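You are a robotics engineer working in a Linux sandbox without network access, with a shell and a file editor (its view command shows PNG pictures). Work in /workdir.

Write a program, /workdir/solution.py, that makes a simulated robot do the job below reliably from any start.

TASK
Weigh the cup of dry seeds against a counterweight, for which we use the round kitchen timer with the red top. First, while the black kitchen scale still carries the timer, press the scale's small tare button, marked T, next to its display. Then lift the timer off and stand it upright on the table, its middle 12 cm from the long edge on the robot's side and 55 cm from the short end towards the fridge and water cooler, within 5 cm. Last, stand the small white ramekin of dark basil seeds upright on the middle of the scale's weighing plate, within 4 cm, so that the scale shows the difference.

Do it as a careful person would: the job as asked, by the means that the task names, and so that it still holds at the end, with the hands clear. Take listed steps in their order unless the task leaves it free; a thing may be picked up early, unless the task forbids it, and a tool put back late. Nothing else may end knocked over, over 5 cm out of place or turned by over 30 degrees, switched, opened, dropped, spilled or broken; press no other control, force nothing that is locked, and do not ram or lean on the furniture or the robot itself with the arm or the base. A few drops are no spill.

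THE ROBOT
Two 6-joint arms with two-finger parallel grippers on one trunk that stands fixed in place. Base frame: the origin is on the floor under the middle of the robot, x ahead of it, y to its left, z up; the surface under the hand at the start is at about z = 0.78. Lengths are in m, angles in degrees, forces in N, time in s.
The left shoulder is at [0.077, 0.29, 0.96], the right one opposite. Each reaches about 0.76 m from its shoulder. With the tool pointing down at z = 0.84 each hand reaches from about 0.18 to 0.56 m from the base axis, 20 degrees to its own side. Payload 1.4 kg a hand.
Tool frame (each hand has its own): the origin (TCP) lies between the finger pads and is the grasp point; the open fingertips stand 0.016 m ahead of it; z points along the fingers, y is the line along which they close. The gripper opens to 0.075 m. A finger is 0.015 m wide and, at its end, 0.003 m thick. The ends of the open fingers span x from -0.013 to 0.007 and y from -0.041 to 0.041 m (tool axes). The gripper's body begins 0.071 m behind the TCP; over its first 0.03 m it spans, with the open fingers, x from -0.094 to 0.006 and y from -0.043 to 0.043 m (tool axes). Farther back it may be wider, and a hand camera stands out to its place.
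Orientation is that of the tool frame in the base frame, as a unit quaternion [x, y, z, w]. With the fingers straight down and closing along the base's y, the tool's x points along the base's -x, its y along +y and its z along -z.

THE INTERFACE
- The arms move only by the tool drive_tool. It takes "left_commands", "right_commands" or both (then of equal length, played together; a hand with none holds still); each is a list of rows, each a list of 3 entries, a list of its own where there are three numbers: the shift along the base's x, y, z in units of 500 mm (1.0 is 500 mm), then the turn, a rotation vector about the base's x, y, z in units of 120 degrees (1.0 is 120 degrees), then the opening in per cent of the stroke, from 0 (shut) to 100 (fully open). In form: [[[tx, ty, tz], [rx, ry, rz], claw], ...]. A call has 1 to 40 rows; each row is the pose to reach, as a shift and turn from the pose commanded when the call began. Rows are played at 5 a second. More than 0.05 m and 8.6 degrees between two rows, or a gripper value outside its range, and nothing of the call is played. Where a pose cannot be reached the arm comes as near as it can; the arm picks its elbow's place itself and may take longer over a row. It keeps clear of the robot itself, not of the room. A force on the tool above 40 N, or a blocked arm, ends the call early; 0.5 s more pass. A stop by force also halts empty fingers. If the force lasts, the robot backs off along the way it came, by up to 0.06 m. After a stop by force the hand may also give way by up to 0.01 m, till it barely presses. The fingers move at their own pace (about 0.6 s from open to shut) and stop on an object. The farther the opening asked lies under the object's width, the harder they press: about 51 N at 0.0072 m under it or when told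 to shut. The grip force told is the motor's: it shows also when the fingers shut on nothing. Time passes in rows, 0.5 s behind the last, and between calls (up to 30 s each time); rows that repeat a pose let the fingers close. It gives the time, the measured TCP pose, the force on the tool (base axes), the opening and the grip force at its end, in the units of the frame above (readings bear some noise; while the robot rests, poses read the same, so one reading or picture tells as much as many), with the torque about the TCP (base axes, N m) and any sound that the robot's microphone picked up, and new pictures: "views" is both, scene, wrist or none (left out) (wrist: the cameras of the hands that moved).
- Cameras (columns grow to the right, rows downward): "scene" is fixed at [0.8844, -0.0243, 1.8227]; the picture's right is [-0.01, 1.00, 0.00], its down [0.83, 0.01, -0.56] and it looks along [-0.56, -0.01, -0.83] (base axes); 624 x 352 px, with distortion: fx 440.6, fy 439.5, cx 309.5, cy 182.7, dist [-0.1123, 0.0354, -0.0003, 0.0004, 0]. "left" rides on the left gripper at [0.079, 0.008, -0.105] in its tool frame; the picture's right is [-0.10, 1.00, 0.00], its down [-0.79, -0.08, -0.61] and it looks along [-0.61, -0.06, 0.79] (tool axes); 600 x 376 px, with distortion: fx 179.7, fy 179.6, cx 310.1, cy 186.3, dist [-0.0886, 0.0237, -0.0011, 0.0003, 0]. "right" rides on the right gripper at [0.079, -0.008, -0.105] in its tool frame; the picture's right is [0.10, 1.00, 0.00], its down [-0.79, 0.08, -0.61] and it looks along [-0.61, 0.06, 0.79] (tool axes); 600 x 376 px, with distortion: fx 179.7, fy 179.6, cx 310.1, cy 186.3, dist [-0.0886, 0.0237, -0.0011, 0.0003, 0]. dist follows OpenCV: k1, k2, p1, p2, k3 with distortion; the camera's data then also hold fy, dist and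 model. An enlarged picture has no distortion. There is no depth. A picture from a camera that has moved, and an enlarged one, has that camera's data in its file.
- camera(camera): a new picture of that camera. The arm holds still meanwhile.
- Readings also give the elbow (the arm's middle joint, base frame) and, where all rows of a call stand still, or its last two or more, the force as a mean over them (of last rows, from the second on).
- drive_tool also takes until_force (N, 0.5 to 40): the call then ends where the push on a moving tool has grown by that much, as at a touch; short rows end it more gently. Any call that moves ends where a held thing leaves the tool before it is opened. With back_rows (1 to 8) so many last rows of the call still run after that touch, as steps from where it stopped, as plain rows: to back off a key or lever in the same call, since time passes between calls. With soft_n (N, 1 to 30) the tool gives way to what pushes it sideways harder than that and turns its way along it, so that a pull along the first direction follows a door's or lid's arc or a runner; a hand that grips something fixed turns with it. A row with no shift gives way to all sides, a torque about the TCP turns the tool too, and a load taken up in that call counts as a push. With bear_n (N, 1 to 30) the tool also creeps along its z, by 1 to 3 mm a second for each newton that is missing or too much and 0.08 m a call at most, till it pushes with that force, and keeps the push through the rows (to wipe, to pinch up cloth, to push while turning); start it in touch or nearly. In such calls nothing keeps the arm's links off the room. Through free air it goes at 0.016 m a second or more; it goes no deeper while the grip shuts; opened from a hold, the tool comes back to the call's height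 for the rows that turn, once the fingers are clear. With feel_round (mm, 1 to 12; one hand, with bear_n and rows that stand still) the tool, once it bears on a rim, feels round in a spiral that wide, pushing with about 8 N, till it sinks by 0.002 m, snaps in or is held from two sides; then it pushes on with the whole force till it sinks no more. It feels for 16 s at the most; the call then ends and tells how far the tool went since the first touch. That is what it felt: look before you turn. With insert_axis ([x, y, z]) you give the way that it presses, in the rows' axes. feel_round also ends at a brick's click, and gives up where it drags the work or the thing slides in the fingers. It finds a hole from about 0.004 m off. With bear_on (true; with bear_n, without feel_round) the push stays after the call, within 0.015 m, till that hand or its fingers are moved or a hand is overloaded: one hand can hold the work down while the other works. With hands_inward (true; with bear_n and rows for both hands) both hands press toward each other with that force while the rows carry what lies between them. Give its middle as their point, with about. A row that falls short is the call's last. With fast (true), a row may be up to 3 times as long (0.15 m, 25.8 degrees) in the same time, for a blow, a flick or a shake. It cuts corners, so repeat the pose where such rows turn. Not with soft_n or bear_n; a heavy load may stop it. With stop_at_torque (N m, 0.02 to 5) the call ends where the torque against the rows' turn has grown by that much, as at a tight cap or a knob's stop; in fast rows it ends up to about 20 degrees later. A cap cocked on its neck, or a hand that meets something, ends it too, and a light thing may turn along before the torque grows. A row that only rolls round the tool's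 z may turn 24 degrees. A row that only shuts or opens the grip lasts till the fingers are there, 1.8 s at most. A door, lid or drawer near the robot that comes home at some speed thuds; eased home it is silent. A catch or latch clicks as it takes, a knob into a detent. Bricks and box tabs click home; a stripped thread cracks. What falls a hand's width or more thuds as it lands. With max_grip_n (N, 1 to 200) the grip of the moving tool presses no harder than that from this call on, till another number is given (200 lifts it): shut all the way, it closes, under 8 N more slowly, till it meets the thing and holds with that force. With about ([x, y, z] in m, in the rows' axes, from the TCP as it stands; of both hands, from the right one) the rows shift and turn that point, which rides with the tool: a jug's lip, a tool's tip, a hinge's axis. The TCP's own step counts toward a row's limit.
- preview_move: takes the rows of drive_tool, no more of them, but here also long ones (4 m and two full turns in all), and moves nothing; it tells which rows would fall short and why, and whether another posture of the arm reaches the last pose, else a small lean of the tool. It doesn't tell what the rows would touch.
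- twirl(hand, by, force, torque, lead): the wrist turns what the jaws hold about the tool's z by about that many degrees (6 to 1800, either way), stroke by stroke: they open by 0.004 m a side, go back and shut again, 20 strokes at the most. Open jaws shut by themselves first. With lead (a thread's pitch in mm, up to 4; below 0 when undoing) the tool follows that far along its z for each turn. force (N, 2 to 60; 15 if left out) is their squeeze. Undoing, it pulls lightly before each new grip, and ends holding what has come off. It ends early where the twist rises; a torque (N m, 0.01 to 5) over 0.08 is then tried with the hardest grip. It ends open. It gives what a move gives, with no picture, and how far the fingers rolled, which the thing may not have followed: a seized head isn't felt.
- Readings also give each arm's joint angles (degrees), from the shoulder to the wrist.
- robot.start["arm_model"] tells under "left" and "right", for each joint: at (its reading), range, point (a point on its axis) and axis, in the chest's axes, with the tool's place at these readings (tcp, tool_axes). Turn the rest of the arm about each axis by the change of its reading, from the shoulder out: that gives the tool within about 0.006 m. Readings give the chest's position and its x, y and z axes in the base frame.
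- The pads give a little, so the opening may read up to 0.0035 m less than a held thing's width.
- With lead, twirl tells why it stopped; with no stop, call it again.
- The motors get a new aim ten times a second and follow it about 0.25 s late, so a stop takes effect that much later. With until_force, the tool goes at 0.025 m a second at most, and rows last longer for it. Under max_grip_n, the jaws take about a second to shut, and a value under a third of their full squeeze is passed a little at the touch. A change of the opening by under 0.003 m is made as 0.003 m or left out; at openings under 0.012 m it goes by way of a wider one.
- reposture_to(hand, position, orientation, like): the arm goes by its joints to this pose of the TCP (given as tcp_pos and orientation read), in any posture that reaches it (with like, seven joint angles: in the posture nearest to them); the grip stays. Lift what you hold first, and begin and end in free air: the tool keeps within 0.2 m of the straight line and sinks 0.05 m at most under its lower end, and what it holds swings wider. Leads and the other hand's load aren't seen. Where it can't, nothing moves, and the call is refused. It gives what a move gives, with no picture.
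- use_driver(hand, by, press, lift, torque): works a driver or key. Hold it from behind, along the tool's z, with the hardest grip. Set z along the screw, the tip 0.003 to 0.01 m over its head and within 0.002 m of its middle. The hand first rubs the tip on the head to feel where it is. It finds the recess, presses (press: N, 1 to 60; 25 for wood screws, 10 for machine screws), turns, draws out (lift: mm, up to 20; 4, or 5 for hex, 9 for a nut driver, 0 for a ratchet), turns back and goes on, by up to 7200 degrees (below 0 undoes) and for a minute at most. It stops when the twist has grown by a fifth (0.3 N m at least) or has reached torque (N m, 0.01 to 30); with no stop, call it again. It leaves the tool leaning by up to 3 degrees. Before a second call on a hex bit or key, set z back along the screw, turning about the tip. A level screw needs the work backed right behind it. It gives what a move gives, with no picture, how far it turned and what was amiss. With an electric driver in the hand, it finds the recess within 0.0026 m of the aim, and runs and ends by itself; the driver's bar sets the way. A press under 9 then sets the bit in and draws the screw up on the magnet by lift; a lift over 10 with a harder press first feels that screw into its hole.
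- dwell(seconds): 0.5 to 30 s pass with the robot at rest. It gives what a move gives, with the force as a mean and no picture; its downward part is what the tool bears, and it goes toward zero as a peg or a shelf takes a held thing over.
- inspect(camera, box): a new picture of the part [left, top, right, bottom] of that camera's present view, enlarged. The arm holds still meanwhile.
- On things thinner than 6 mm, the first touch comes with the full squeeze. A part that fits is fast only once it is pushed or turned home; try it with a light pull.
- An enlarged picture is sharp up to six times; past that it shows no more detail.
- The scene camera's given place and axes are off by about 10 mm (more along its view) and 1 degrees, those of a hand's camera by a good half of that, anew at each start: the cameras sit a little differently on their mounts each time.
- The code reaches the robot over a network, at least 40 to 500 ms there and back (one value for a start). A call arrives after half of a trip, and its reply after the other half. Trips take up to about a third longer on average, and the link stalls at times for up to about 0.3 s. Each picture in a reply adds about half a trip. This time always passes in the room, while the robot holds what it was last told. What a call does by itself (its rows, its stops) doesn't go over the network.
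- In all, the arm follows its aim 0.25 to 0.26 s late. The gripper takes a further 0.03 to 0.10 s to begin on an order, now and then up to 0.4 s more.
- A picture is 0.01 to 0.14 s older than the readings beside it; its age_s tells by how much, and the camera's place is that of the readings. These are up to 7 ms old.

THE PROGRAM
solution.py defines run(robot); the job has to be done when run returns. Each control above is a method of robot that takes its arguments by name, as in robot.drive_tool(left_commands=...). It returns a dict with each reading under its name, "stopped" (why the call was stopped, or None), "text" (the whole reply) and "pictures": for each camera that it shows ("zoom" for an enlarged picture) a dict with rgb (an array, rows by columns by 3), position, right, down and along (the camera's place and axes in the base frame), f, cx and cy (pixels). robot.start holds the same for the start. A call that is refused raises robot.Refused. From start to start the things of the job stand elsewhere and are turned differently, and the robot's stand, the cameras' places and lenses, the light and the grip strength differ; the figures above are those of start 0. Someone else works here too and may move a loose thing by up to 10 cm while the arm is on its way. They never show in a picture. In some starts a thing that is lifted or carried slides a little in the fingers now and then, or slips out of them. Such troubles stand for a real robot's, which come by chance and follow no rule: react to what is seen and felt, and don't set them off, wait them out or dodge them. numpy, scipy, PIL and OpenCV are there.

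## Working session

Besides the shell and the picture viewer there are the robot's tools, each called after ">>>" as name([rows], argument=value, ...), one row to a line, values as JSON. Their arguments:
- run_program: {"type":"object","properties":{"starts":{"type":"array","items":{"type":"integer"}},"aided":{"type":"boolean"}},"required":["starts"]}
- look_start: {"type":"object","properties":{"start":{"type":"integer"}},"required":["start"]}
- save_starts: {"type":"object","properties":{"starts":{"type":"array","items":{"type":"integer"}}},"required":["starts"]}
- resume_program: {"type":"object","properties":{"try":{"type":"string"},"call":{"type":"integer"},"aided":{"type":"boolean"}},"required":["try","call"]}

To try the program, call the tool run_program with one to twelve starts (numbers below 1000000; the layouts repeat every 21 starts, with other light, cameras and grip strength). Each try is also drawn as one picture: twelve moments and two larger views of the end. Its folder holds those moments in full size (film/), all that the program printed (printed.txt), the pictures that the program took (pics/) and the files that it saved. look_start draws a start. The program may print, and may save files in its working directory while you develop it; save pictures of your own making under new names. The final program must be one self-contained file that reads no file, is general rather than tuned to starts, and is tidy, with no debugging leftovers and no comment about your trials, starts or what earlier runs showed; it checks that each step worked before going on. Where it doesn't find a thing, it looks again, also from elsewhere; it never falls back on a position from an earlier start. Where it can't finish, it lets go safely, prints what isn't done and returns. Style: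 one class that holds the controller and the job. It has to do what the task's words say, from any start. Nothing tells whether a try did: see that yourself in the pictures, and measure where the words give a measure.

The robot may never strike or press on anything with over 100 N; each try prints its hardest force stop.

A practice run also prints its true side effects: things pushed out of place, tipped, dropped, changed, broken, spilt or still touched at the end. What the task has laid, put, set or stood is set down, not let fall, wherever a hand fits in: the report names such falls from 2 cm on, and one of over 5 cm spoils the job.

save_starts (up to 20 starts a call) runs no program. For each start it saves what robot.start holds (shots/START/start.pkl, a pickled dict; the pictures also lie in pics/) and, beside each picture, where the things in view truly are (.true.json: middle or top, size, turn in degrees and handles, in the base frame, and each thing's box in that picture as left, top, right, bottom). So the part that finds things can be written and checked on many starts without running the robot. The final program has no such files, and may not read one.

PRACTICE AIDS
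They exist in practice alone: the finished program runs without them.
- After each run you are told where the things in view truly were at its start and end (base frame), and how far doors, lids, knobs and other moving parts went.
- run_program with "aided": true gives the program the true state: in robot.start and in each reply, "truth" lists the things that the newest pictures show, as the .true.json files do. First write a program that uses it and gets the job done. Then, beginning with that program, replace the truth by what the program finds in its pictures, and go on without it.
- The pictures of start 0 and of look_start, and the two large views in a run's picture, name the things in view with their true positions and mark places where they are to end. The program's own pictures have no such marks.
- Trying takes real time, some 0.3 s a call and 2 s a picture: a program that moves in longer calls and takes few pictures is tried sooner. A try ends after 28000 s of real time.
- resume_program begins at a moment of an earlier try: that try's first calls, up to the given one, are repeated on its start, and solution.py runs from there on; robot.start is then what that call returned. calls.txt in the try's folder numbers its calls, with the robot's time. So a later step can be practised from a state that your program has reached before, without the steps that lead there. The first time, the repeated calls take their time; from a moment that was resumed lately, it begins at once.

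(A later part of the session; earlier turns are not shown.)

View /workdir/dev/a.png

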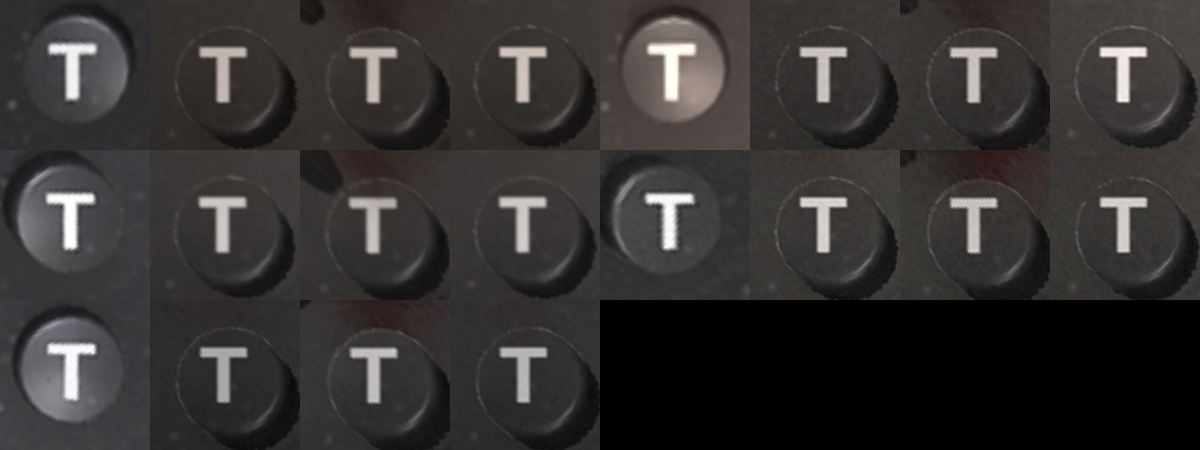

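```bash
cd /workdir && wc -l dev/job.py && cat dev/job.py
```

```text
774 dev/job.py
"""Tare the kitchen scale under the timer, stand the timer on the table, put the ramekin on the scale.

Things are picked out in top views of the camera pictures and then measured by fitting their
outlines to enlarged pictures. A pose is [x, y, z, tilt about x, tilt about y, yaw] in m and rad.
"""
from itertools import chain

import cv2
import numpy as np
from scipy.optimize import least_squares
from scipy.spatial.transform import Rotation

HANDS = ("left", "right")
UP = np.array([0.0, 0.0, 1.0])
FINGERS_DOWN = Rotation.from_matrix(np.diag([-1.0, 1.0, -1.0]))
TABLE_Z = 0.78
WORK_MIDDLE, WORK_HALF = (0.45, 0.0), (0.3, 0.55)
CELL = 0.002                                    # size of a top view's pixel

GOAL_FROM_EDGE, GOAL_FROM_END = 0.12, 0.55
TOLERANCE = 0.025

# The scale's frame: origin in the middle of the display, x towards the plate.
SCALE_HEIGHT = 0.018
SCALE_LOW, SCALE_HIGH = np.array([-0.024, -0.085]), np.array([0.196, 0.085])
DISPLAY_HALF = (0.012, 0.03)
BUTTON = np.array([0.0, -0.055, 0.003])
PLATE_MIDDLE = np.array([0.104, 0.0, 0.0])

# Points in the tool's frame.
TIP = np.array([0.004, 0.0, 0.0155])
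PAD = np.array([-0.005, 0.0, 0.0])

LOOKOUTS = {"left": np.array([0.28, 0.42, 1.02]), "right": np.array([0.28, -0.42, 1.02])}
OTHER_VIEWS = ([0, 0, 0], [0.04, 0.12, -0.03], [0.04, -0.14, -0.03], [-0.05, 0, 0])
TRAVEL_Z = 0.915                                # the fingertips pass over the timer on the scale
WRIST_REACH = 0.515
CARRY_CLEARANCE = 0.016
LEAN_LIMIT = 0.14                               # a greater seeming tilt is the thing's, not the hand's

STEPS = {"scale": "pressing the tare button", "timer": "standing the timer at its place on the table",
         "ramekin": "standing the ramekin on the middle of the plate"}


# ---------------------------------------------------------------- geometry

def tilt_of(pose):
    return Rotation.from_rotvec([pose[3], pose[4], 0.0])


def rotation_of(pose):
    return tilt_of(pose) * Rotation.from_rotvec([0.0, 0.0, pose[5]])


def placed(pose, points):
    return rotation_of(pose).apply(points) + pose[:3]


def tilted(pose, tilt, pivot):
    """The pose after a small tilt about a point."""
    return np.r_[pivot + tilt.apply(pose[:3] - pivot), (tilt * tilt_of(pose)).as_rotvec()[:2], pose[5]]


def apart(one, other):
    """The level distance between two places."""
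    return np.linalg.norm(one[:2] - other[:2])


def lathe(profile):
    """Points of a round body, from (radius, height) pairs."""
    angles = np.linspace(0, 2 * np.pi, 90, endpoint=False)
    return np.vstack([np.column_stack([r * np.cos(angles), r * np.sin(angles), np.full(90, z)])
                      for r, z in profile])


def project(pic, points):
    """Pixels at which a picture shows the points."""
    axes = Rotation.from_matrix(np.column_stack([pic["right"], pic["down"], pic["along"]]))
    local = (np.asarray(points, float) - pic["position"]) @ axes.as_matrix()
    depth = np.maximum(local[..., 2], 1e-3)
    x, y = local[..., 0] / depth, local[..., 1] / depth
    k1, k2, p1, p2, k3 = pic.get("dist", np.zeros(5))
    r2 = np.minimum(x * x + y * y, 9.0)
    gain = 1 + r2 * (k1 + r2 * (k2 + r2 * k3))
    u = x * gain + 2 * p1 * x * y + p2 * (r2 + 2 * x * x)
    v = y * gain + p1 * (r2 + 2 * y * y) + 2 * p2 * x * y
    return np.stack([pic["cx"] + pic["f"] * u, pic["cy"] + pic.get("fy", pic["f"]) * v], -1)


def in_frame(pic, rotation, origin):
    """The same picture, with its camera given in another frame."""
    back = rotation.inv()
    axes = {key: back.apply(pic[key]) for key in ("right", "down", "along")}
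    return {**pic, **axes, "position": back.apply(pic["position"] - origin)}


def sample(image, pixels):
    """Image values at a grid of pixels; NaN outside the image."""
    pixels = np.clip(pixels, -1e4, 1e4).astype(np.float32)
    return cv2.remap(image.astype(np.float32), pixels[..., 0], pixels[..., 1], cv2.INTER_LINEAR,
                     borderMode=cv2.BORDER_CONSTANT, borderValue=(np.nan,) * 3)


def top_view(pic, z, middle, half, cell=CELL):
    """The picture as seen from above at height z (rows along x), and each pixel's place."""
    xs, ys = (m + np.arange(-h, h, cell) for m, h in zip(middle, half))
    places = np.stack(np.broadcast_arrays(xs[:, None], ys[None, :], z), -1)
    return sample(pic["rgb"], project(pic, places)), places


# ---------------------------------------------------------------- picking things out

def beside(image, offsets):
    """For each (x, y) offset, the top view's value that far from every pixel."""
    return np.array([cv2.warpAffine(image, np.float32([[1, 0, -y / CELL], [0, 1, -x / CELL]]),
                                    image.shape[::-1], borderValue=np.nan) for x, y in offsets])


def ring(radius, count):
    angles = np.linspace(0, 2 * np.pi, count, endpoint=False)
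    return radius * np.column_stack([np.cos(angles), np.sin(angles)])


def lightness(top, blur):
    return cv2.GaussianBlur(np.log(top.mean(-1) + 15), (0, 0), blur / CELL)


def timer_score(top):
    """High in the middle of a pure red disc."""
    r, g, b = np.moveaxis(top, -1, 0)
    red = cv2.GaussianBlur((r - g - 2 * np.maximum(g - b, 0)) / (r + 30), (0, 0), 1.5)
    red = np.maximum(np.nan_to_num(red), 0)
    inside, outside = (np.nan_to_num(beside(red, ring(r, 16))).mean(0) for r in (0.022, 0.04))
    return inside - outside, np.zeros(red.shape)


def ramekin_score(top):
    """High in the middle of a thin white ring."""
    light = lightness(top, 0.0012)
    scores = []
    for size in (0.94, 1.0, 1.06):
        inner, rim, outer = (beside(light, ring(size * r, 24)) for r in (0.034, 0.0425, 0.05))
        contrast = np.clip(rim - inner, -0.3, 0.4) + np.clip(rim - outer, -0.3, 0.3)
        scores.append(np.nan_to_num(contrast).mean(0))
    return np.max(scores, 0), np.zeros(light.shape)


def scale_score(top):
    """High on a light rectangle in a dark frame with a dark plate next to it; also its yaw."""
    light = lightness(top, 0.002)
    display = [(x, y) for x in (-0.0085, 0.0085) for y in (-0.024, 0, 0.024)]
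    frame = [(x, y) for x in (-0.018, 0.018) for y in (-0.02, 0.02)] + [(0, -0.038), (0, 0.038)]
    plate = [(x, y) for x in (0.05, 0.11, 0.17) for y in (-0.065, 0.065)]
    yaws = np.radians(np.arange(-180, 180, 10))
    scores = []
    for yaw in yaws:
        turn = np.array([[np.cos(yaw), np.sin(yaw)], [-np.sin(yaw), np.cos(yaw)]])
        lit = np.sort(beside(light, display @ turn), 0)[1]
        framed = lit - np.sort(beside(light, frame @ turn), 0)[-2]
        on_plate = np.nan_to_num(lit - beside(light, plate @ turn), nan=0.5).mean(0)
        scores.append(np.nan_to_num(framed) + 0.5 * on_plate)
    return np.max(scores, 0), yaws[np.argmax(scores, 0)]


# An outline is the convex hull of its points, with the colour that is stronger inside it.
# "mark" is the height of what the score looks for; "fit" the share of the outline that must match.
THINGS = {
    "scale": {
        "outlines": [(np.array([[x, y, 0.0] for x in (-1, 1) for y in (-1, 1)]) * [*DISPLAY_HALF, 0], "light")],
        "score": scale_score, "least": 0.6, "fit": 0.7, "z": TABLE_Z + SCALE_HEIGHT, "mark": 0.0,
        "height": 0.0, "radius": 0.06, "round": False},
    "timer": {
        "outlines": [(lathe([(0.0197 + 0.0113 * np.cos(a), 0.0515 + 0.0094 * np.sin(a))
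                             for a in np.linspace(0, np.pi / 2, 8)]), "red")],
        "score": timer_score, "least": 0.12, "fit": 0.6, "z": TABLE_Z + SCALE_HEIGHT / 2, "mark": 0.056,
        "height": 0.061, "radius": 0.031, "round": True, "opening": 100, "held": (0.054, 0.068), "hover": 0.064},
    "ramekin": {
        "outlines": [(lathe([(0.0421, 0.002), (0.0445, 0.0447), (0.0435, 0.0458)]), "light"),
                     (lathe([(0.0402, 0.0453)]), "dark")],
        "score": ramekin_score, "least": 0.25, "fit": 0.65, "z": TABLE_Z + SCALE_HEIGHT / 2, "mark": 0.046,
        "height": 0.046, "radius": 0.045, "round": True, "opening": 40, "held": (0.0004, 0.016), "hover": 0.038},
}


def candidates(pic, thing, middle, half):
    """Rough poses of the likeliest places of a thing in a picture, the best first."""
    top, places = top_view(pic, thing["z"] + thing["mark"], middle, half)
    score, yaw = thing["score"](top)
    for _ in range(3):
        best = np.unravel_index(np.argmax(score), score.shape)
        if score[best] < thing["least"]:
            return
        yield np.array([*places[best][:2], thing["z"], 0.0, 0.0, yaw[best]])
        score[np.linalg.norm(places - places[best], axis=-1) < 0.04] = 0


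# ---------------------------------------------------------------- measuring things

NEARBY = np.column_stack([ring(0.007, 6), np.zeros(6)])
LOWER = -np.arange(0.006, 0.04, 0.006)[:, None] * UP


def colour_image(rgb, colour):
    rgb = rgb.astype(np.float32)
    if colour == "red":
        image = rgb[..., 0] - rgb[..., 1:].max(-1)
    else:
        image = rgb.mean(-1) * (1 if colour == "light" else -1)
    return cv2.GaussianBlur(image, (0, 0), 1.0)


def trace_outline(pic, image, pose, body, reach, count=72):
    """Points of a body's outline, their normals in the picture and the edge pixels found near them."""
    pixels = project(pic, placed(pose, body)).astype(np.float32)
    hull = cv2.convexHull(pixels, returnPoints=False)[:, 0]
    hull = np.append(hull, hull[0])
    sides = np.diff(pixels[hull], axis=0).astype(float)
    way = np.r_[0, np.cumsum(np.linalg.norm(sides, axis=1))]
    stations = (np.arange(count) + 0.5) * way[-1] / count
    points = np.column_stack([np.interp(stations, way, body[hull, k]) for k in range(3)])
    normals = sides[np.searchsorted(way, stations) - 1][:, ::-1] * [1, -1]
    normals /= np.linalg.norm(normals, axis=1, keepdims=True)

    pixels = project(pic, placed(pose, points))
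    steps = np.arange(-reach - 1, reach + 1.01, 0.5)
    values = sample(image, pixels[:, None] + steps[:, None] * normals[:, None])
    fall, steps = np.nan_to_num(values[:, :-2] - values[:, 2:]), steps[1:-1]
    best = np.argmax(fall * (1 - 0.5 * (steps / reach) ** 2), axis=1)
    weights = np.maximum(fall, 0) ** 4 * (np.abs(steps - steps[best, None]) < 1.01) + 1e-9
    edges = pixels + ((weights * steps).sum(1) / weights.sum(1))[:, None] * normals
    clear = fall[np.arange(count), best] > 3
    return points[clear], normals[clear], edges[clear], np.full(count, 1 / count)[clear]


def fit_outlines(pic, outlines, guess, spread, shifts=NEARBY):
    """The pose near the guess that lays the outlines on the picture's edges, and the share that match.

    Unless the match is good at once, the search also begins at these shifts from the guess.
    """
    images = [colour_image(pic["rgb"], colour) for _, colour in outlines]
    per_metre = pic["f"] / ((guess[:3] - pic["position"]) @ pic["along"])
    noise = max(0.5, 0.0003 * per_metre)

    def settle(pose):
        for reach in (0.007, 0.004, 0.002, 0.001, 0.001):
            reach = max(2, round(reach * per_metre))
            traced = [trace_outline(pic, image, pose, body, reach) for (body, _), image in zip(outlines, images)]
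            points, normals, edges, shares = (np.concatenate(part) for part in zip(*traced))
            if len(points) < 12:
                return pose, 0.0

            def miss(trial):
                return ((project(pic, placed(trial, points)) - edges) * normals).sum(1)

            def cost(trial):
                off = miss(trial) / max(noise, reach / 4)
                return np.r_[0.7 * np.sign(off) * np.sqrt(np.log1p(off * off)), (trial - guess) / spread]

            pose = least_squares(cost, pose, x_scale=spread, max_nfev=12).x
        return pose, shares[np.abs(miss(pose)) < 2 * noise].sum() / len(outlines)

    best = settle(guess)
    for shift in shifts:
        if best[1] > 0.9:
            break
        best = max(best, settle(guess + [*shift, 0, 0, 0]), key=lambda result: result[1])
    return best


def finger_outlines(width):
    """The ends of both fingers in the tool's frame."""
    sections = ((0.0155, (0.0055, -0.006), 0.0026), (-0.0086, (0.0072, -0.0257), 0.0058))
    finger = np.array([[x, width / 2 + y, z] for z, xs, thick in sections for x in xs for y in (0, thick)])
    return [(finger * [1, side, 1], "dark") for side in (-1, 1)]


def shows_mark(pic, middle):
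    """Whether a light letter stands on a dark ground at this place of the scale's frame."""
    patch = top_view(pic, middle[2], middle[:2], (0.008, 0.008), 0.0004)[0].mean(-1)
    return bool(np.isfinite(patch).all() and np.percentile(patch, 96) > 1.3 * np.percentile(patch, 35))


def reads_zero(pic):
    """Whether the display, in a picture given in the scale's frame, shows a lone 0 before its unit."""
    half = np.array(DISPLAY_HALF) - 0.001
    grey = top_view(pic, 0.0, (0, 0), half, 0.0002)[0].mean(-1)[::-1, ::-1]
    if not np.isfinite(grey).all():
        return False
    grey = cv2.GaussianBlur(grey, (0, 0), 1.0)
    ink = grey < 0.65 * cv2.morphologyEx(grey, cv2.MORPH_CLOSE, np.ones((25, 25), np.uint8))
    _, labels, stats, _ = cv2.connectedComponentsWithStats(ink.astype(np.uint8))
    glyphs = sorted((k for k in range(1, len(stats)) if stats[k, cv2.CC_STAT_AREA] > 80),
                    key=lambda k: stats[k, cv2.CC_STAT_LEFT])
    if len(glyphs) != 2:
        return False
    _, _, gaps, _ = cv2.connectedComponentsWithStats(np.pad(labels != glyphs[0], 1, constant_values=True)
                                                     .astype(np.uint8), connectivity=4)
    return bool((gaps[2:, cv2.CC_STAT_HEIGHT] > 0.55 * stats[glyphs[0], cv2.CC_STAT_HEIGHT]).any())


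def line_strength(pic, origin, angle, offsets, stretches):
    """How sharply the colour changes over parallel level lines, in the weakest of their stretches.

    The lines run at the angle and lie the offsets to the left of the origin.
    """
    ahead, left = Rotation.from_rotvec(angle * UP).apply([[1, 0, 0], [0, 1, 0]])
    stations = np.array([np.linspace(*stretch, 41) for stretch in stretches])
    places = origin + offsets[:, None, None] * left + stations.reshape(-1, 1) * ahead
    colours = np.log(sample(pic["rgb"], project(pic, places)) + 8)
    steps = np.nan_to_num(colours[2:] - colours[:-2]).reshape(-1, *stations.shape, 3)
    return np.pad(np.linalg.norm(np.median(steps, 2), axis=-1).min(1), 1)


def first_edge(pic, origin, angle, slack, offsets, stretches):
    """The first clear line, going out through the offsets: a point on it and its angle, or None."""
    angles = angle + np.radians(np.arange(-slack, slack + 0.1, 0.25))
    strength = np.array([line_strength(pic, origin, a, offsets, stretches) for a in angles])
    clear = np.flatnonzero(strength.max(0) > max(0.1, 0.33 * strength.max()))
    if not len(clear):
        return None
    strength = strength[:, :clear[0] + 20]
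    turn, step = np.unravel_index(np.argmax(strength), strength.shape)
    return origin + Rotation.from_rotvec(angles[turn] * UP).apply([0, offsets[step], 0]), angles[turn]
< truncated lines 326-468 >
...nt, share = fit_outlines(pic, finger_outlines(self.readings[f"{hand}_width"]),
                                        np.zeros(6), np.repeat([0.006, 0.012], 3))
            if share > 0.52:
                self.mounts[hand] = mount
                return
        raise Trouble(f"the {hand} camera doesn't show its fingers")

    def measure(self, camera, name, wide, guess):
        """A thing's pose near the guess as the camera sees it, and the enlarged picture; or None."""
        thing = THINGS[name]
        span = lathe([(thing["radius"] + 0.02, z) for z in (0.0, 1.15 * thing["height"])])
        close = self.enlarge(camera, wide, placed(guess, span))
        slack = 0.02 if camera == "scene" else 0.05
        spread = np.array([0.03, 0.03, 0.02, slack, slack, 1e-4 if thing["round"] else 0.2])
        pose, share = fit_outlines(close, thing["outlines"], guess, spread)
        if share < thing["fit"] or tilt_of(pose).magnitude() > 0.6:
            return None
        if name == "scale" and not shows_mark(in_frame(close, rotation_of(pose), pose[:3]), BUTTON):
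            return None
        return pose, close

    def search(self, camera, name, wide, area=(WORK_MIDDLE, WORK_HALF)):
        """Measure the first of a picture's likely places that shows the thing."""
        for guess in candidates(wide, THINGS[name], *area):
            seen = self.measure(camera, name, wide, guess)
            if seen:
                return seen
        return None

    def search_near(self, hand, name):
        return self.search(hand, name, self.picture(hand), (self.poses[name][:2], (0.15, 0.15)))

    def follow(self, hand, name):
        """Measure a thing where the hand's camera should see it."""
        guess = tilted(self.poses[name], self.lean[hand], self.position(hand))
        return self.measure(hand, name, self.picture(hand), guess)

    def remember(self, camera, name, pose, standing=True):
        """Keep a sighting. A standing thing is level, so a small seeming tilt is the hand's own."""
        if camera in HANDS:
            if standing and (tilt_of(pose) * self.lean[camera].inv()).magnitude() < LEAN_LIMIT:
                self.lean[camera] = tilt_of(pose)
            pose = tilted(pose, self.lean[camera].inv(), self.position(camera))
        elif tilt_of(pose).magnitude() < LEAN_LIMIT:
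            pose = pose * [1, 1, 1, 0, 0, 1]
        self.poses[name] = pose

    def hand_views(self):
        """Bring one hand's camera after the other to several places over the table."""
        for hand in self.mounts:
            for shift in OTHER_VIEWS:
                self.park(hand, shift)
                yield hand
            self.park(hand)

    def glance(self, camera, name):
        """Search one camera's picture for a thing; returns whether it was seen."""
        seen = self.search(camera, name, self.picture(camera))
        if seen:
            self.remember(camera, name, seen[0])
        return bool(seen)

    def find(self, name):
        """Search the table for a thing, with the scene camera and, failing that, with the hands'."""
        for camera in chain(["scene"], self.hand_views(), ["scene"]):
            if self.glance(camera, name):
                return self.poses[name]
        raise Trouble(f"the {name} isn't to be seen standing")

    def on_scale(self, spot, margin=0.0):
        local = rotation_of(self.poses["scale"]).inv().apply(spot[:3] - self.poses["scale"][:3])[:2]
        return bool(np.linalg.norm(local - np.clip(local, SCALE_LOW, SCALE_HIGH)) <= margin)

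    # ------------------------------------------------------------ handling things

    def aim(self, hand, name, slant):
        """The hand's pose that puts its tips on the button, or its pads on the thing."""
        pose = self.poses[name]
        if name == "scale":
            reach, contact = Rotation.from_rotvec(pose[5] * UP).apply(BUTTON), TIP
        elif name == "timer":
            reach, contact = 0.029 * UP, PAD
        else:
            outward = self.stance(hand, pose, slant).apply([0, 1 if hand == "left" else -1, 0])
            reach, contact = 0.0423 * outward + 0.038 * UP, PAD
        spot = pose[:3] + tilt_of(pose).apply(reach)
        stance = tilt_of(pose) * self.stance(hand, spot, slant)
        return spot - stance.apply(contact), self.lean[hand] * stance

    def home_in(self, hand, name, slant, heights):
        """Come down over a thing through these heights, looking at each; ends lined up at the last."""
        level = -1
        for _ in range(12):
            target, orientation = self.aim(hand, name, slant)
            if apart(target, self.position(hand)) > 0.02:
                level = -1
                self.rise(hand)
            if level < 0:
                self.move(hand, np.r_[target[:2], TRAVEL_Z], orientation, 0.008)
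                seen = self.search_near(hand, name) or self.follow(hand, name)
            else:
                self.move(hand, target + heights[level] * UP, orientation, 0.003)
                seen = self.follow(hand, name) or self.search_near(hand, name)
            if not seen:
                raise Trouble(f"the {name} isn't where it was")
            self.remember(hand, name, seen[0])
            off = apart(self.aim(hand, name, slant)[0], self.position(hand))
            if level == len(heights) - 1 and off < 0.003:
                return
            if off < (0.02 if level < 0 else 0.008):
                level = min(level + 1, len(heights) - 1)
        raise Trouble(f"the hand couldn't be lined up with the {name}")

    def holds(self, hand, name):
        low, high = THINGS[name]["held"]
        return low < self.readings[f"{hand}_width"] < high

    def pick(self, hand, name, slant):
        """Take hold of a thing where it stands."""
        self.grip(hand, THINGS[name]["opening"])
        self.home_in(hand, name, slant, [THINGS[name]["hover"]])
        for _ in range(4):
            self.drive(hand, *self.aim(hand, name, slant), 0.008, until_force=10)
            seen = self.follow(hand, name)
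            if not seen:
                raise Trouble(f"the {name} isn't where it was")
            self.remember(hand, name, seen[0], standing=False)
            off = self.aim(hand, name, slant)[0] - self.position(hand)
            if np.linalg.norm(off) < 0.005 or np.linalg.norm(off[:2]) > 0.012:
                break
        if np.linalg.norm(off) > 0.009:
            raise Trouble(f"the fingers didn't get round the {name}")
        self.grip(hand, 0)
        self.load = hand, name
        if not self.holds(hand, name):
            raise Trouble(f"the fingers shut without the {name}")

    def route(self, name, goal):
        """Places for the thing's base that keep it just clear of what is in its way, and where it ends."""
        start, radius = self.poses[name][:3], THINGS[name]["radius"]
        other = "timer" if name == "ramekin" else "ramekin"
        table = start[2] - SCALE_HEIGHT * self.on_scale(start)
        corners, height = [], 0.0
        for spot in np.linspace(start, goal, 41):
            need = table + CARRY_CLEARANCE + SCALE_HEIGHT * self.on_scale(spot, radius + 0.03)
            if apart(spot, self.poses[other]) < radius + THINGS[other]["radius"] + 0.01:
                need = table + CARRY_CLEARANCE + THINGS[other]["height"] + SCALE_HEIGHT * self.on_scale(self.poses[other])
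            if need > height:
                if corners and apart(spot, corners[-1]) > 0.02:
                    corners.append(np.r_[spot[:2], height])
                    corners.append(np.r_[spot[:2], need])
                else:
                    corners[-1:] = [np.r_[(corners[-1] if corners else spot)[:2], need]]
                height = need
        return corners + [np.r_[goal[:2], height]], np.r_[goal[:2], table + SCALE_HEIGHT * self.on_scale(goal)]

    def hanging(self, hand, name, before, upright):
        """Where the held thing's base is now, in the tool's frame; it may have slid down."""
        tool, origin = self.orientation(hand), self.position(hand)
        guess = np.r_[origin + tool.apply(before), (tool * upright.inv()).as_rotvec()[:2], 0.0]
        pose, share = fit_outlines(self.picture(hand), THINGS[name]["outlines"], guess,
                                   np.array([0.005, 0.005, 0.03, 0.03, 0.03, 1e-4]), LOWER)
        return tool.inv().apply(pose[:3] - origin) if share > 0.4 else before

    def carry(self, hand, name, slant, goal):
        """Carry the held thing low to the goal and lower it till it rests, watching how it hangs."""
        corners, end = self.route(name, goal)
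        pose, lean, tool = self.poses[name], self.lean[hand], self.orientation(hand)
        upright = (lean * tilt_of(pose)).inv() * tool
        base = tool.inv().apply(lean.apply(pose[:3] - self.position(hand)))

        def holding_at(spot):
            turn = self.stance(hand, spot, slant) * self.stance(hand, pose, slant).inv()
            return spot - (turn * upright).apply(base), turn * lean * upright

        for corner in corners:
            for _ in range(3):
                self.move(hand, *holding_at(corner), 0.005, 0.012)
                if not self.holds(hand, name):
                    raise Trouble(f"the {name} slipped out of the fingers")
                before, base = base, self.hanging(hand, name, base, upright)
                if np.linalg.norm(base - before) < 0.005:
                    break
        self.touch_down(hand, holding_at(end)[0][2])

    def touch_down(self, hand, height):
        """Lower the held thing till it rests; that is expected with the hand at this height."""
        for _ in range(5):
            position = self.position(hand)
            self.drive(hand, np.r_[position[:2], height - 0.016], self.orientation(hand), 0.004, until_force=6)
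            if not height + 0.004 < self.position(hand)[2] < position[2] - 0.0015:
                return

    def let_go(self):
        if self.load:
            hand, name = self.load
            self.grip(hand, THINGS[name]["opening"])
            self.load = None

    def set_down(self):
        """Stand whatever is still held on what lies under it, and let go."""
        if self.load and self.holds(*self.load):
            self.touch_down(self.load[0], TABLE_Z + 0.03)
        self.let_go()

    def bring(self, name, goal, attempt):
        self.clear_hands()
        hand, slant = self.choose_hand([self.poses[name], goal], attempt)
        self.pick(hand, name, slant)
        self.carry(hand, name, slant, goal)
        self.let_go()

    # ------------------------------------------------------------ the steps

    def shows_zero(self, seen):
        return bool(seen) and reads_zero(in_frame(seen[1], rotation_of(seen[0]), seen[0][:3]))

    def press_tare(self, attempt):
        """Press the T button with shut fingertips; returns whether the display then shows zero."""
        hand, slant = self.choose_hand([placed(self.poses["scale"], BUTTON)], attempt)
        force = min(10 + 4 * attempt, 28)
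        self.clear_hands()
        self.grip(hand, 0)
        self.home_in(hand, "scale", slant, [0.035, 0.01])
        target, orientation = self.aim(hand, "scale", slant)
        self.drive(hand, target - (0.01 + 0.0015 * force) * UP, orientation, 0.003, until_force=force)
        self.move(hand, target + 0.04 * UP, orientation, 0.01)
        self.readings = self.robot.dwell(seconds=2)
        zero = self.shows_zero(self.follow(hand, "scale"))
        self.park(hand)
        seen = self.search("scene", "scale", self.picture("scene"))
        if seen and apart(seen[0], self.poses["scale"]) < 0.06:
            self.scene_error += seen[0][:3] - self.poses["scale"][:3]
        return zero or self.shows_zero(seen)

    def tare(self, attempt):
        """Zero the scale while it carries the timer, which must leave display and button free."""
        self.glance("scene", "scale")
        scale, timer = self.poses["scale"], self.find("timer")
        if not self.on_scale(timer) or min(apart(timer, scale), apart(timer, placed(scale, BUTTON))) < 0.06:
            self.bring("timer", placed(scale, PLATE_MIDDLE), attempt)
            return False
        if not self.press_tare(attempt):
            raise Trouble("the display doesn't show zero")
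        self.glance("scene", "scale")
        if not self.on_scale(self.find("timer")):
            raise Trouble("the timer has left the scale")
        self.undone.remove("scale")
        return True

    def measure_goal(self):
        """The timer's place in the base frame. The scale's display levels the view of the table."""
        for hand in self.hand_views():
            wide = self.picture(hand)
            seen = self.search(hand, "scale", wide, (self.poses["scale"][:2], (0.15, 0.15)))
            if seen:
                goal = timer_goal(in_frame(wide, rotation_of(seen[0]), seen[0][:3]), -seen[0][5])
                if goal is not None:
                    return placed(self.poses["scale"], goal)
        raise Trouble("the table's edges aren't to be seen")

    def place(self, name, goal, attempt):
        """Whether a thing is seen standing at its goal; if not, it is brought there."""
        pose = self.find(name)
        if apart(pose, goal) < TOLERANCE and tilt_of(pose).magnitude() < LEAN_LIMIT:
            self.undone.discard(name)
            return True
        self.undone.add(name)
        self.bring(name, goal, attempt)
        return False

    def arrange(self, spot, attempt):
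        """Stand the timer at the spot, then the ramekin on the plate."""
        return (self.place("timer", spot, attempt)
                and self.place("ramekin", placed(self.find("scale"), PLATE_MIDDLE), attempt))

    def persist(self, step, attempts):
        """Repeat a step, each time from clear hands, till it reports that all is done."""
        troubles = 0
        for _ in range(attempts):
            try:
                self.clear_hands()
                if step(troubles):
                    return
            except Trouble as trouble:
                print(f"Looking again: {trouble}.")
                troubles += 1
                self.set_down()
        raise Trouble("it didn't work in several attempts")

    def run(self):
        try:
            for hand in HANDS:
                self.calibrate(hand)
            self.find("scale")
            self.find("ramekin")
            self.persist(self.tare, 7)
            spot = self.measure_goal()
            self.persist(lambda attempt: self.arrange(spot, attempt), 12)
            self.clear_hands()
            print("Done: the scale is tared, the timer stands at its place and the ramekin on the plate.")
        except (Trouble, self.robot.Refused) as trouble:
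            print(f"Giving up: {trouble}. Not done: {'; '.join(STEPS[name] for name in STEPS if name in self.undone)}.")
            self.set_down()
            self.clear_hands()


def run(robot):
    WeighingJob(robot).run()
```

```bash
cd /workdir && cat dev/footer.py dev/summ.py dev/sheet.py dev/t_hang.py dev/t_scene.py dev/t_goal.py; ls; ls runs; ls dev; ls shots
```

```text
# ---- practice logging
import pickle as _pickle, traceback as _tb
_run = run
class _Log:
    def __init__(s, r): s.r = r; s.start = r.start; s.Refused = r.Refused; s.log = [('start', {}, r.start)]; s.lines = []; s.fits = []
    def __getattr__(s, n):
        def f(**k):
            rep = getattr(s.r, n)(**k); s.log.append((n, k, rep))
            who = '<'.join(x.name for x in _tb.extract_stack()[-2:-9:-1] if x.name not in ('play', 'run', 'drive', 'persist', 'arrange', '<lambda>', 'bring', 'enlarge', 'picture', 'measure', '<dictcomp>', 'f', '<module>', '_run_code', 'search', 'glance', 'place'))
            if n == 'drive_tool':
                h = 'left' if 'left_commands' in k else 'right'; rows = k[h + '_commands']
                tr = ' '.join('%s%s t%s' % (t['name'][-5:-3], t['centre'], t.get('tilt')) for t in rep.get('truth', []) if t['name'] in ('kitchen timer', 'ramekin'))
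                extra = [l[:60] for l in rep['text'].split('\n') if 'reach' in l or 'heard' in l]
                st = rep['stopped'] or ''
                st = 'TOUCH' if 'as was asked' in st else st
                s.lines.append(('%d t%.1f %s %s d%s p%s F%s w%.4f g%.0f %s %s %s' % (len(s.log) - 1, rep['time'], who, h[0], (np.array(rows[-1][0]) * 500).round(1).tolist(), rep[h + '_tcp_pos'], rep[h + '_wrist_force'], rep[h + '_width'], rep[h + '_grasp_force'], tr, st, extra or '')).replace(', ', ' '))
            elif n == 'inspect' or 'hanging' in who: s.lines.append('%d %s %s' % (len(s.log) - 1, k.get('camera'), who))
            return rep
        return f
def run(robot):
    r = _Log(robot); g = globals(); fo = g['fit_outlines']; tg = g['timer_goal']; rz = g['reads_zero']; sm = g['shows_mark']
    def fit(pic, o, guess, spread, *a):
        v, q = fo(pic, o, guess, spread, *a); nm = [n for n in THINGS if THINGS[n]['outlines'] is o] or ['fingers']
        r.fits.append((len(r.log) - 1, nm[0], pic, guess, spread, v, q, r.lines[-1]))
        r.lines[-1] += (' %s %s %s q%.2f guess %s' % (nm[0], v[:3].round(4).tolist(), np.degrees(v[3:]).round(1).tolist(), q, guess[:3].round(3).tolist())).replace(', ', ' '); return v, q
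    def wrap(f):
        def w(*a):
            x = f(*a); r.lines[-1] += ' %s=%s' % (f.__name__, x); return x
        return w
    g.update(fit_outlines=fit, timer_goal=wrap(tg), reads_zero=wrap(rz), shows_mark=wrap(sm))
    try: _run(r)
    finally:
        g.update(fit_outlines=fo, timer_goal=tg, reads_zero=rz, shows_mark=sm)
        open('trace.txt', 'w').write('\n'.join(r.lines) + '\n'); _pickle.dump((r.log, r.fits), open('log.pkl', 'wb'))
import sys,glob,pickle,re,numpy as np
for run in sys.argv[1:]:
    L=open(run+'/trace.txt').read().split('\n'); ev=[]; last={}
    log,fits=pickle.load(open(run+'/log.pkl','rb'))
    for i,(n,k,r) in enumerate(log):
        if n!='drive_tool' or 'truth' not in r: continue
        h='left' if 'left_commands' in k else 'right'; line=[l for l in L if l.startswith('%d '%i)][0]
        for t in r['truth']:
            if t['name'] not in('kitchen timer','ramekin'): continue
            c=np.array(t['centre']); p=np.array(r[h+'_tcp_pos']); nm=t['name'][-5:]
            if nm in last:
                c0,p0,w0=last[nm]; near=np.linalg.norm(c-p)<0.09 and 'carry' in line
                if near and w0 and abs((c-c0)[2]-(p-p0)[2])>0.004: ev.append('%d slide %s %.0f'%(i,nm,((c-c0)[2]-(p-p0)[2])*1000))
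                if 'carry' not in line and np.linalg.norm(c-c0)>0.008: ev.append('%d moved %s %s'%(i,nm,((c-c0)*1000).round().tolist()))
            if t.get('tilt',0)>5: ev.append('%d tilt %s %s'%(i,nm,t['tilt']))
            last[nm]=(c,p,True)
        if r['stopped'] and 'as was asked' not in r['stopped']: ev.append('%d %s'%(i,r['stopped'][:70]))
        if 'heard' in r and r['heard']!='click': ev.append('%d heard %s'%(i,r['heard']))
    T0={t['name']:t for t in log[0][2].get('truth',[])}
    e=''
    if last:
        pan=np.array(T0['kitchen scale pan']['top']); e='timer %s ram %s'%(((last['timer'][0]-pan-[-.028,.19,0])[:2]*1000).round().tolist(),((last['mekin'][0]-pan)[:2]*1000).round().tolist())
    low=lambda nm,tag:min([f[6] for f in fits if f[1]==nm and tag in f[7]] or [9])
    print(run[-12:],e,'| q timer follow %.2f hang %.2f ram follow %.2f hang %.2f fing %.2f'%(low('timer','follow'),low('timer','hanging'),low('ramekin','follow'),low('ramekin','hanging'),low('fingers','')),'|','; '.join(ev))
import sys,pickle,cv2,numpy as np
def sheet(ims,out,cols=2):
    t=[]
    for n,im in ims:
        s=min(624/im.shape[1],376/im.shape[0],1); im=cv2.resize(im,None,fx=s,fy=s,interpolation=cv2.INTER_AREA) if s<1 else im
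        o=np.zeros((376,624,3),np.uint8); im=im[:376,:624]; o[:im.shape[0],:im.shape[1]]=im[:,:,::-1]; cv2.putText(o,str(n),(5,20),0,0.6,(0,255,255),1); t.append(o)
    while len(t)%cols: t.append(np.zeros_like(t[0]))
    cv2.imwrite(out,np.vstack([np.hstack(t[i:i+cols]) for i in range(0,len(t),cols)]))
if __name__=='__main__':
    L=pickle.load(open(f'../runs/{sys.argv[1]}/log.pkl','rb'))[0]
    sheet([(f'{i} {L[i][0]}',p['rgb']) for i in map(int,sys.argv[2:]) for p in L[i][2]['pictures'].values()],'a.png')
import sys,glob,pickle,numpy as np,cv2,job
from job import *
np.set_printoptions(precision=1,suppress=True,linewidth=200)
tiles=[]
for run in sorted(glob.glob('../runs/007_*')):
    log,fits=pickle.load(open(run+'/log.pkl','rb')); base=None; n=0
    for i,nm,pic,gs,S,v,q,line in fits:
        if nm=='scale' and q>.9 and n<4 and ('follow' in line or n==0 or 'goal' in line):
            n+=1; p=in_frame(pic,rotation_of(v),v[:3]); tiles.append(np.nan_to_num(top_view(p,BUTTON[2],BUTTON[:2],(.012,.012),.00016)[0])[::-1,::-1].astype(np.uint8)[:150,:150])
        if 'hanging' not in line:
            base=None; continue
        j=max(k for k in range(i) if log[k][0]=='drive_tool'); r=log[j][2]; h='left' if 'left_commands' in log[j][1] else 'right'
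        tool=Rotation.from_quat(r[h+'_orientation']); o=np.array(r[h+'_tcp_pos']); T=[t for t in r['truth'] if t['name'].endswith(nm)][0]
        if base is None:
            base=tool.inv().apply(gs[:3]-o); g0=max(k for k in range(i) if log[k][0]=='drive_tool' and log[k][2][h+'_width']<.07 and log[k-1][0]!='drive_tool' and np.abs(log[k][1].get(h+'_commands',[[[1]]])[0][0]).sum()==0)
            r0=log[g0][2]; d0=r0[h+'_tcp_pos'][2]-[t for t in r0['truth'] if t['name'].endswith(nm)][0]['centre'][2]
        g=np.r_[o+tool.apply(base),gs[3:]]; out=''
        for sp in(1e-4,0.01):
            w,q2=fit_outlines(pic,THINGS[nm]['outlines'],g,np.array([.003,.003,.03,sp,sp,1e-4]),LOWER); out+=' | %s q%.2f'%((w-g)[:3]*1000,q2)
        if i<130 or nm=='ramekin': print(run[-6:],i,nm,'true %.0f'%((d0-(o[2]-T['centre'][2]))*1000),out)
while len(tiles)%8: tiles.append(np.zeros_like(tiles[0]))
cv2.imwrite('a.png',np.vstack([np.hstack(tiles[i:i+8]) for i in range(0,len(tiles),8)])[:,:,::-1])
import pickle,json,glob,time,numpy as np, job
from job import *
N={'scale':None,'timer':'kitchen timer','ramekin':'ramekin'}
for k in range(20):
    st=pickle.load(open(f'../shots/{k}/start.pkl','rb')); pic=st['pictures']['scene']
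    tj=json.load(open(glob.glob(f'../shots/{k}/pics/*scene*.true.json')[0]))
    tj=tj if isinstance(tj,list) else tj.get('things',tj)
    T={t['name']:t for t in tj}
    o=[]
    for n,th in THINGS.items():
        c=np.array(T['kitchen scale tare button']['centre'])+[0,.055,0] if n=='scale' else np.array(T[N[n]]['centre'])
        t=time.time(); cs=list(candidates(pic,th,WORK_MIDDLE,WORK_HALF))
        o.append('%s %s %.1fs'%(n,[int(np.linalg.norm(x[:2]-c[:2])*1000) for x in cs],time.time()-t))
    print(k,' | '.join(o))
import pickle,time,numpy as np, job
from scipy.spatial.transform import Rotation
for run,lv,b,wide in pickle.load(open('surv.pkl','rb')):
    t=time.time(); g=job.timer_goal(job.in_frame(lv,Rotation.identity(),b),0.03)
    print(run,None if g is None else ((g-[0.076,0.19,-0.018])*1000).round(1),round(time.time()-t,2))
dev
pics
runs
shots
solution.py
start0
view_all.py
002_start0
003_start12
003_start4
003_start5
004_start1
004_start11
004_start13
004_start16
004_start2
004_start6
004_start7
004_start9
005_start0
006_start1
006_start2
006_start3
007_start3
007_start4
007_start5
007_start6
007_start7
007_start8
a.png
all0.png
all12.png
all18.png
all6.png
b.png
base.py
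cal1.py
cal2.py
cal3.py
cal4.py
cal5.py
cal6.py
det.py
edge1.py
footer.py
geo.py
job.py
job_v1.py
per.py
pnp0.py
sheet.py
summ.py
surv.pkl
surv.py
t_gamma.py
t_goal.py
t_goal2.py
t_hang.py
t_scene.py
t_zero.py
v2.py
w.png
0
1
10
11
12
13
14
15
16
17
18
19
2
3
4
5
6
7
8
9
```

```bash
cd /workdir && sed -n 322,472p dev/job.py
```

```text
    turn, step = np.unravel_index(np.argmax(strength), strength.shape)
    return origin + Rotation.from_rotvec(angles[turn] * UP).apply([0, offsets[step], 0]), angles[turn]


def timer_goal(pic, facing):
    """The timer's place, from the table's near edge and left end, or None.

    Picture and result are in the scale's frame; facing is the direction of the robot's x in it.
    """
    near = first_edge(pic, PLATE_MIDDLE - SCALE_HEIGHT * UP, facing + np.pi / 2, 12,
                      np.arange(0.1, 0.45, CELL), [(0.13, 0.55)])
    if near is None:
        return None
    inward = near[1] - np.pi / 2
    end = first_edge(pic, near[0], inward, 3, np.arange(0.2, 1.1, CELL), [(0.015, 0.09), (0.09, 0.24)])
    if end is None:
        return None
    to_corner = np.linalg.norm(end[0] - near[0])
    return near[0] + Rotation.from_rotvec(inward * UP).apply([GOAL_FROM_EDGE, to_corner - GOAL_FROM_END, 0])


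# ---------------------------------------------------------------- the job

class Trouble(Exception):
    """A step didn't work out."""


class WeighingJob:
    """Drives both arms through the three steps, checking each with the cameras."""

    def __init__(self, robot):
        self.robot = robot
        self.readings = robot.start
        self.opening = dict.fromkeys(HANDS, 100)
        self.mounts = {}                # each hand camera's error, as the fingers' pose in the tool's frame
        self.lean = dict.fromkeys(HANDS, Rotation.identity())   # how tilted level things look to a hand
        self.scene_error = np.zeros(3)  # how far off the scene camera sees things
        self.poses = {}                 # where each thing was last seen, in the base frame
        self.load = None                # the hand that holds a thing, and that thing
        self.undone = set(STEPS)

    # ------------------------------------------------------------ moving

    def position(self, hand):
        return np.array(self.readings[f"{hand}_tcp_pos"])

    def orientation(self, hand):
        return Rotation.from_quat(self.readings[f"{hand}_orientation"])

    def play(self, hand, shifts, turns, **options):
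        """Play rows of shifts and rotation vectors; returns why they were stopped, or None."""
        rows = [[(shift / 0.5).tolist(), (np.degrees(turn) / 120).tolist(), self.opening[hand]]
                for shift, turn in zip(shifts, turns)]
        self.readings = self.robot.drive_tool(**{f"{hand}_commands": rows}, **options)
        return self.readings["stopped"]

    def drive(self, hand, position, orientation, step=0.03, **options):
        """One straight move with a soft start and end; returns why it was stopped, or None."""
        shift = position - self.position(hand)
        turn = (orientation * self.orientation(hand).inv()).as_rotvec()
        count = max(np.linalg.norm(shift) / step, np.degrees(np.linalg.norm(turn)) / 5)
        count = int(np.clip(np.ceil(count), 2, 40))
        shares = (1 - np.cos(np.pi * np.arange(1, count + 1) / count))[:, None] / 2
        return self.play(hand, shares * shift, shares * turn, **options)

    def move(self, hand, position, orientation, tolerance, step=0.03):
        """Go to a pose through free air and take up what the soft joints leave."""
        for _ in range(4):
            if (np.linalg.norm(position - self.position(hand)) < tolerance
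                    and (orientation * self.orientation(hand).inv()).magnitude() < 10 * tolerance):
                return
            stopped = self.drive(hand, position, orientation, step)
            if stopped:
                raise Trouble(f"the {hand} hand was {stopped}")

    def grip(self, hand, opening):
        if opening != self.opening[hand]:
            self.opening[hand] = opening
            self.play(hand, np.zeros((3, 3)), np.zeros((3, 3)))

    def rise(self, hand):
        position = self.position(hand)
        if position[2] < TRAVEL_Z - 0.015:
            self.move(hand, np.r_[position[:2], TRAVEL_Z], self.orientation(hand), 0.012, 0.015)

    def park(self, hand, shift=(0, 0, 0)):
        self.rise(hand)
        self.move(hand, LOOKOUTS[hand] + shift, FINGERS_DOWN, 0.015)

    def clear_hands(self):
        for hand in HANDS:
            self.park(hand)

    def shoulder(self, hand):
        """The arm's upright axis, at the height of its shoulder."""
        joint = self.robot.start["arm_model"][hand]["point"][0]
        return np.array(self.robot.start["chest position"]) + [joint[0], joint[1], 0.0]

    def stance(self, hand, spot, slant):
        """Fingers down, slanted away from the shoulder and closing across the arm."""
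        out = spot[:2] - self.shoulder(hand)[:2]
        return Rotation.from_euler("ZY", [np.arctan2(out[1], out[0]), -np.radians(slant)]) * FINGERS_DOWN

    def choose_hand(self, spots, attempt):
        """The hand nearer to the spots, and a slant that reaches them; it differs between attempts."""
        hand = min(HANDS, key=lambda h: max(apart(spot, self.shoulder(h)) for spot in spots))
        arm = self.robot.start["arm_model"][hand]
        wrist = np.array(arm["tool_axes"]) @ (np.array(arm["point"][4]) - arm["tcp"])
        for slant in range(25 + 5 * (attempt % 3), 41):
            wrists = [np.r_[spot[:2], TRAVEL_Z] + self.stance(hand, spot, slant).apply(wrist) for spot in spots]
            if np.linalg.norm(wrists - self.shoulder(hand), axis=1).max() < WRIST_REACH:
                break
        return hand, slant

    # ------------------------------------------------------------ seeing

    def corrected(self, camera, pic):
        """A picture with the known errors of its camera's place taken out."""
        if camera == "scene":
            return in_frame(pic, Rotation.identity(), self.scene_error)
        if camera not in self.mounts:
            return pic
        tool, origin = self.orientation(camera), self.position(camera)
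        error = tool * rotation_of(self.mounts[camera]) * tool.inv()
        return in_frame(pic, error, origin + tool.apply(self.mounts[camera][:3]) - error.apply(origin))

    def picture(self, camera):
        return self.corrected(camera, self.robot.camera(camera=camera)["pictures"][camera])

    def enlarge(self, camera, wide, points):
        """An enlarged picture of the part of a wide one that shows the points."""
        pixels, size = project(wide, points), np.array(wide["rgb"].shape[1::-1])
        low = np.clip(pixels.min(0), 0, size - 40)
        high = np.clip(pixels.max(0), low + 40, size)
        reply = self.robot.inspect(camera=camera, box=[int(v) for v in (*low, *high)])
        return self.corrected(camera, reply["pictures"]["zoom"])

    def calibrate(self, hand):
        """Measure how a hand's camera sits, by the open fingers that it shows."""
        for shift in OTHER_VIEWS:
            self.park(hand, shift)
            tool, origin = self.orientation(hand), self.position(hand)
            span = tool.apply([[x, y, 0.01] for x in (-0.035, 0.025) for y in (-0.06, 0.06)]) + origin
            pic = in_frame(self.enlarge(hand, self.picture(hand), span), tool, origin)
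            mount, share = fit_outlines(pic, finger_outlines(self.readings[f"{hand}_width"]),
                                        np.zeros(6), np.repeat([0.006, 0.012], 3))
            if share > 0.52:
                self.mounts[hand] = mount
                return
        raise Trouble(f"the {hand} camera doesn't show its fingers")
```

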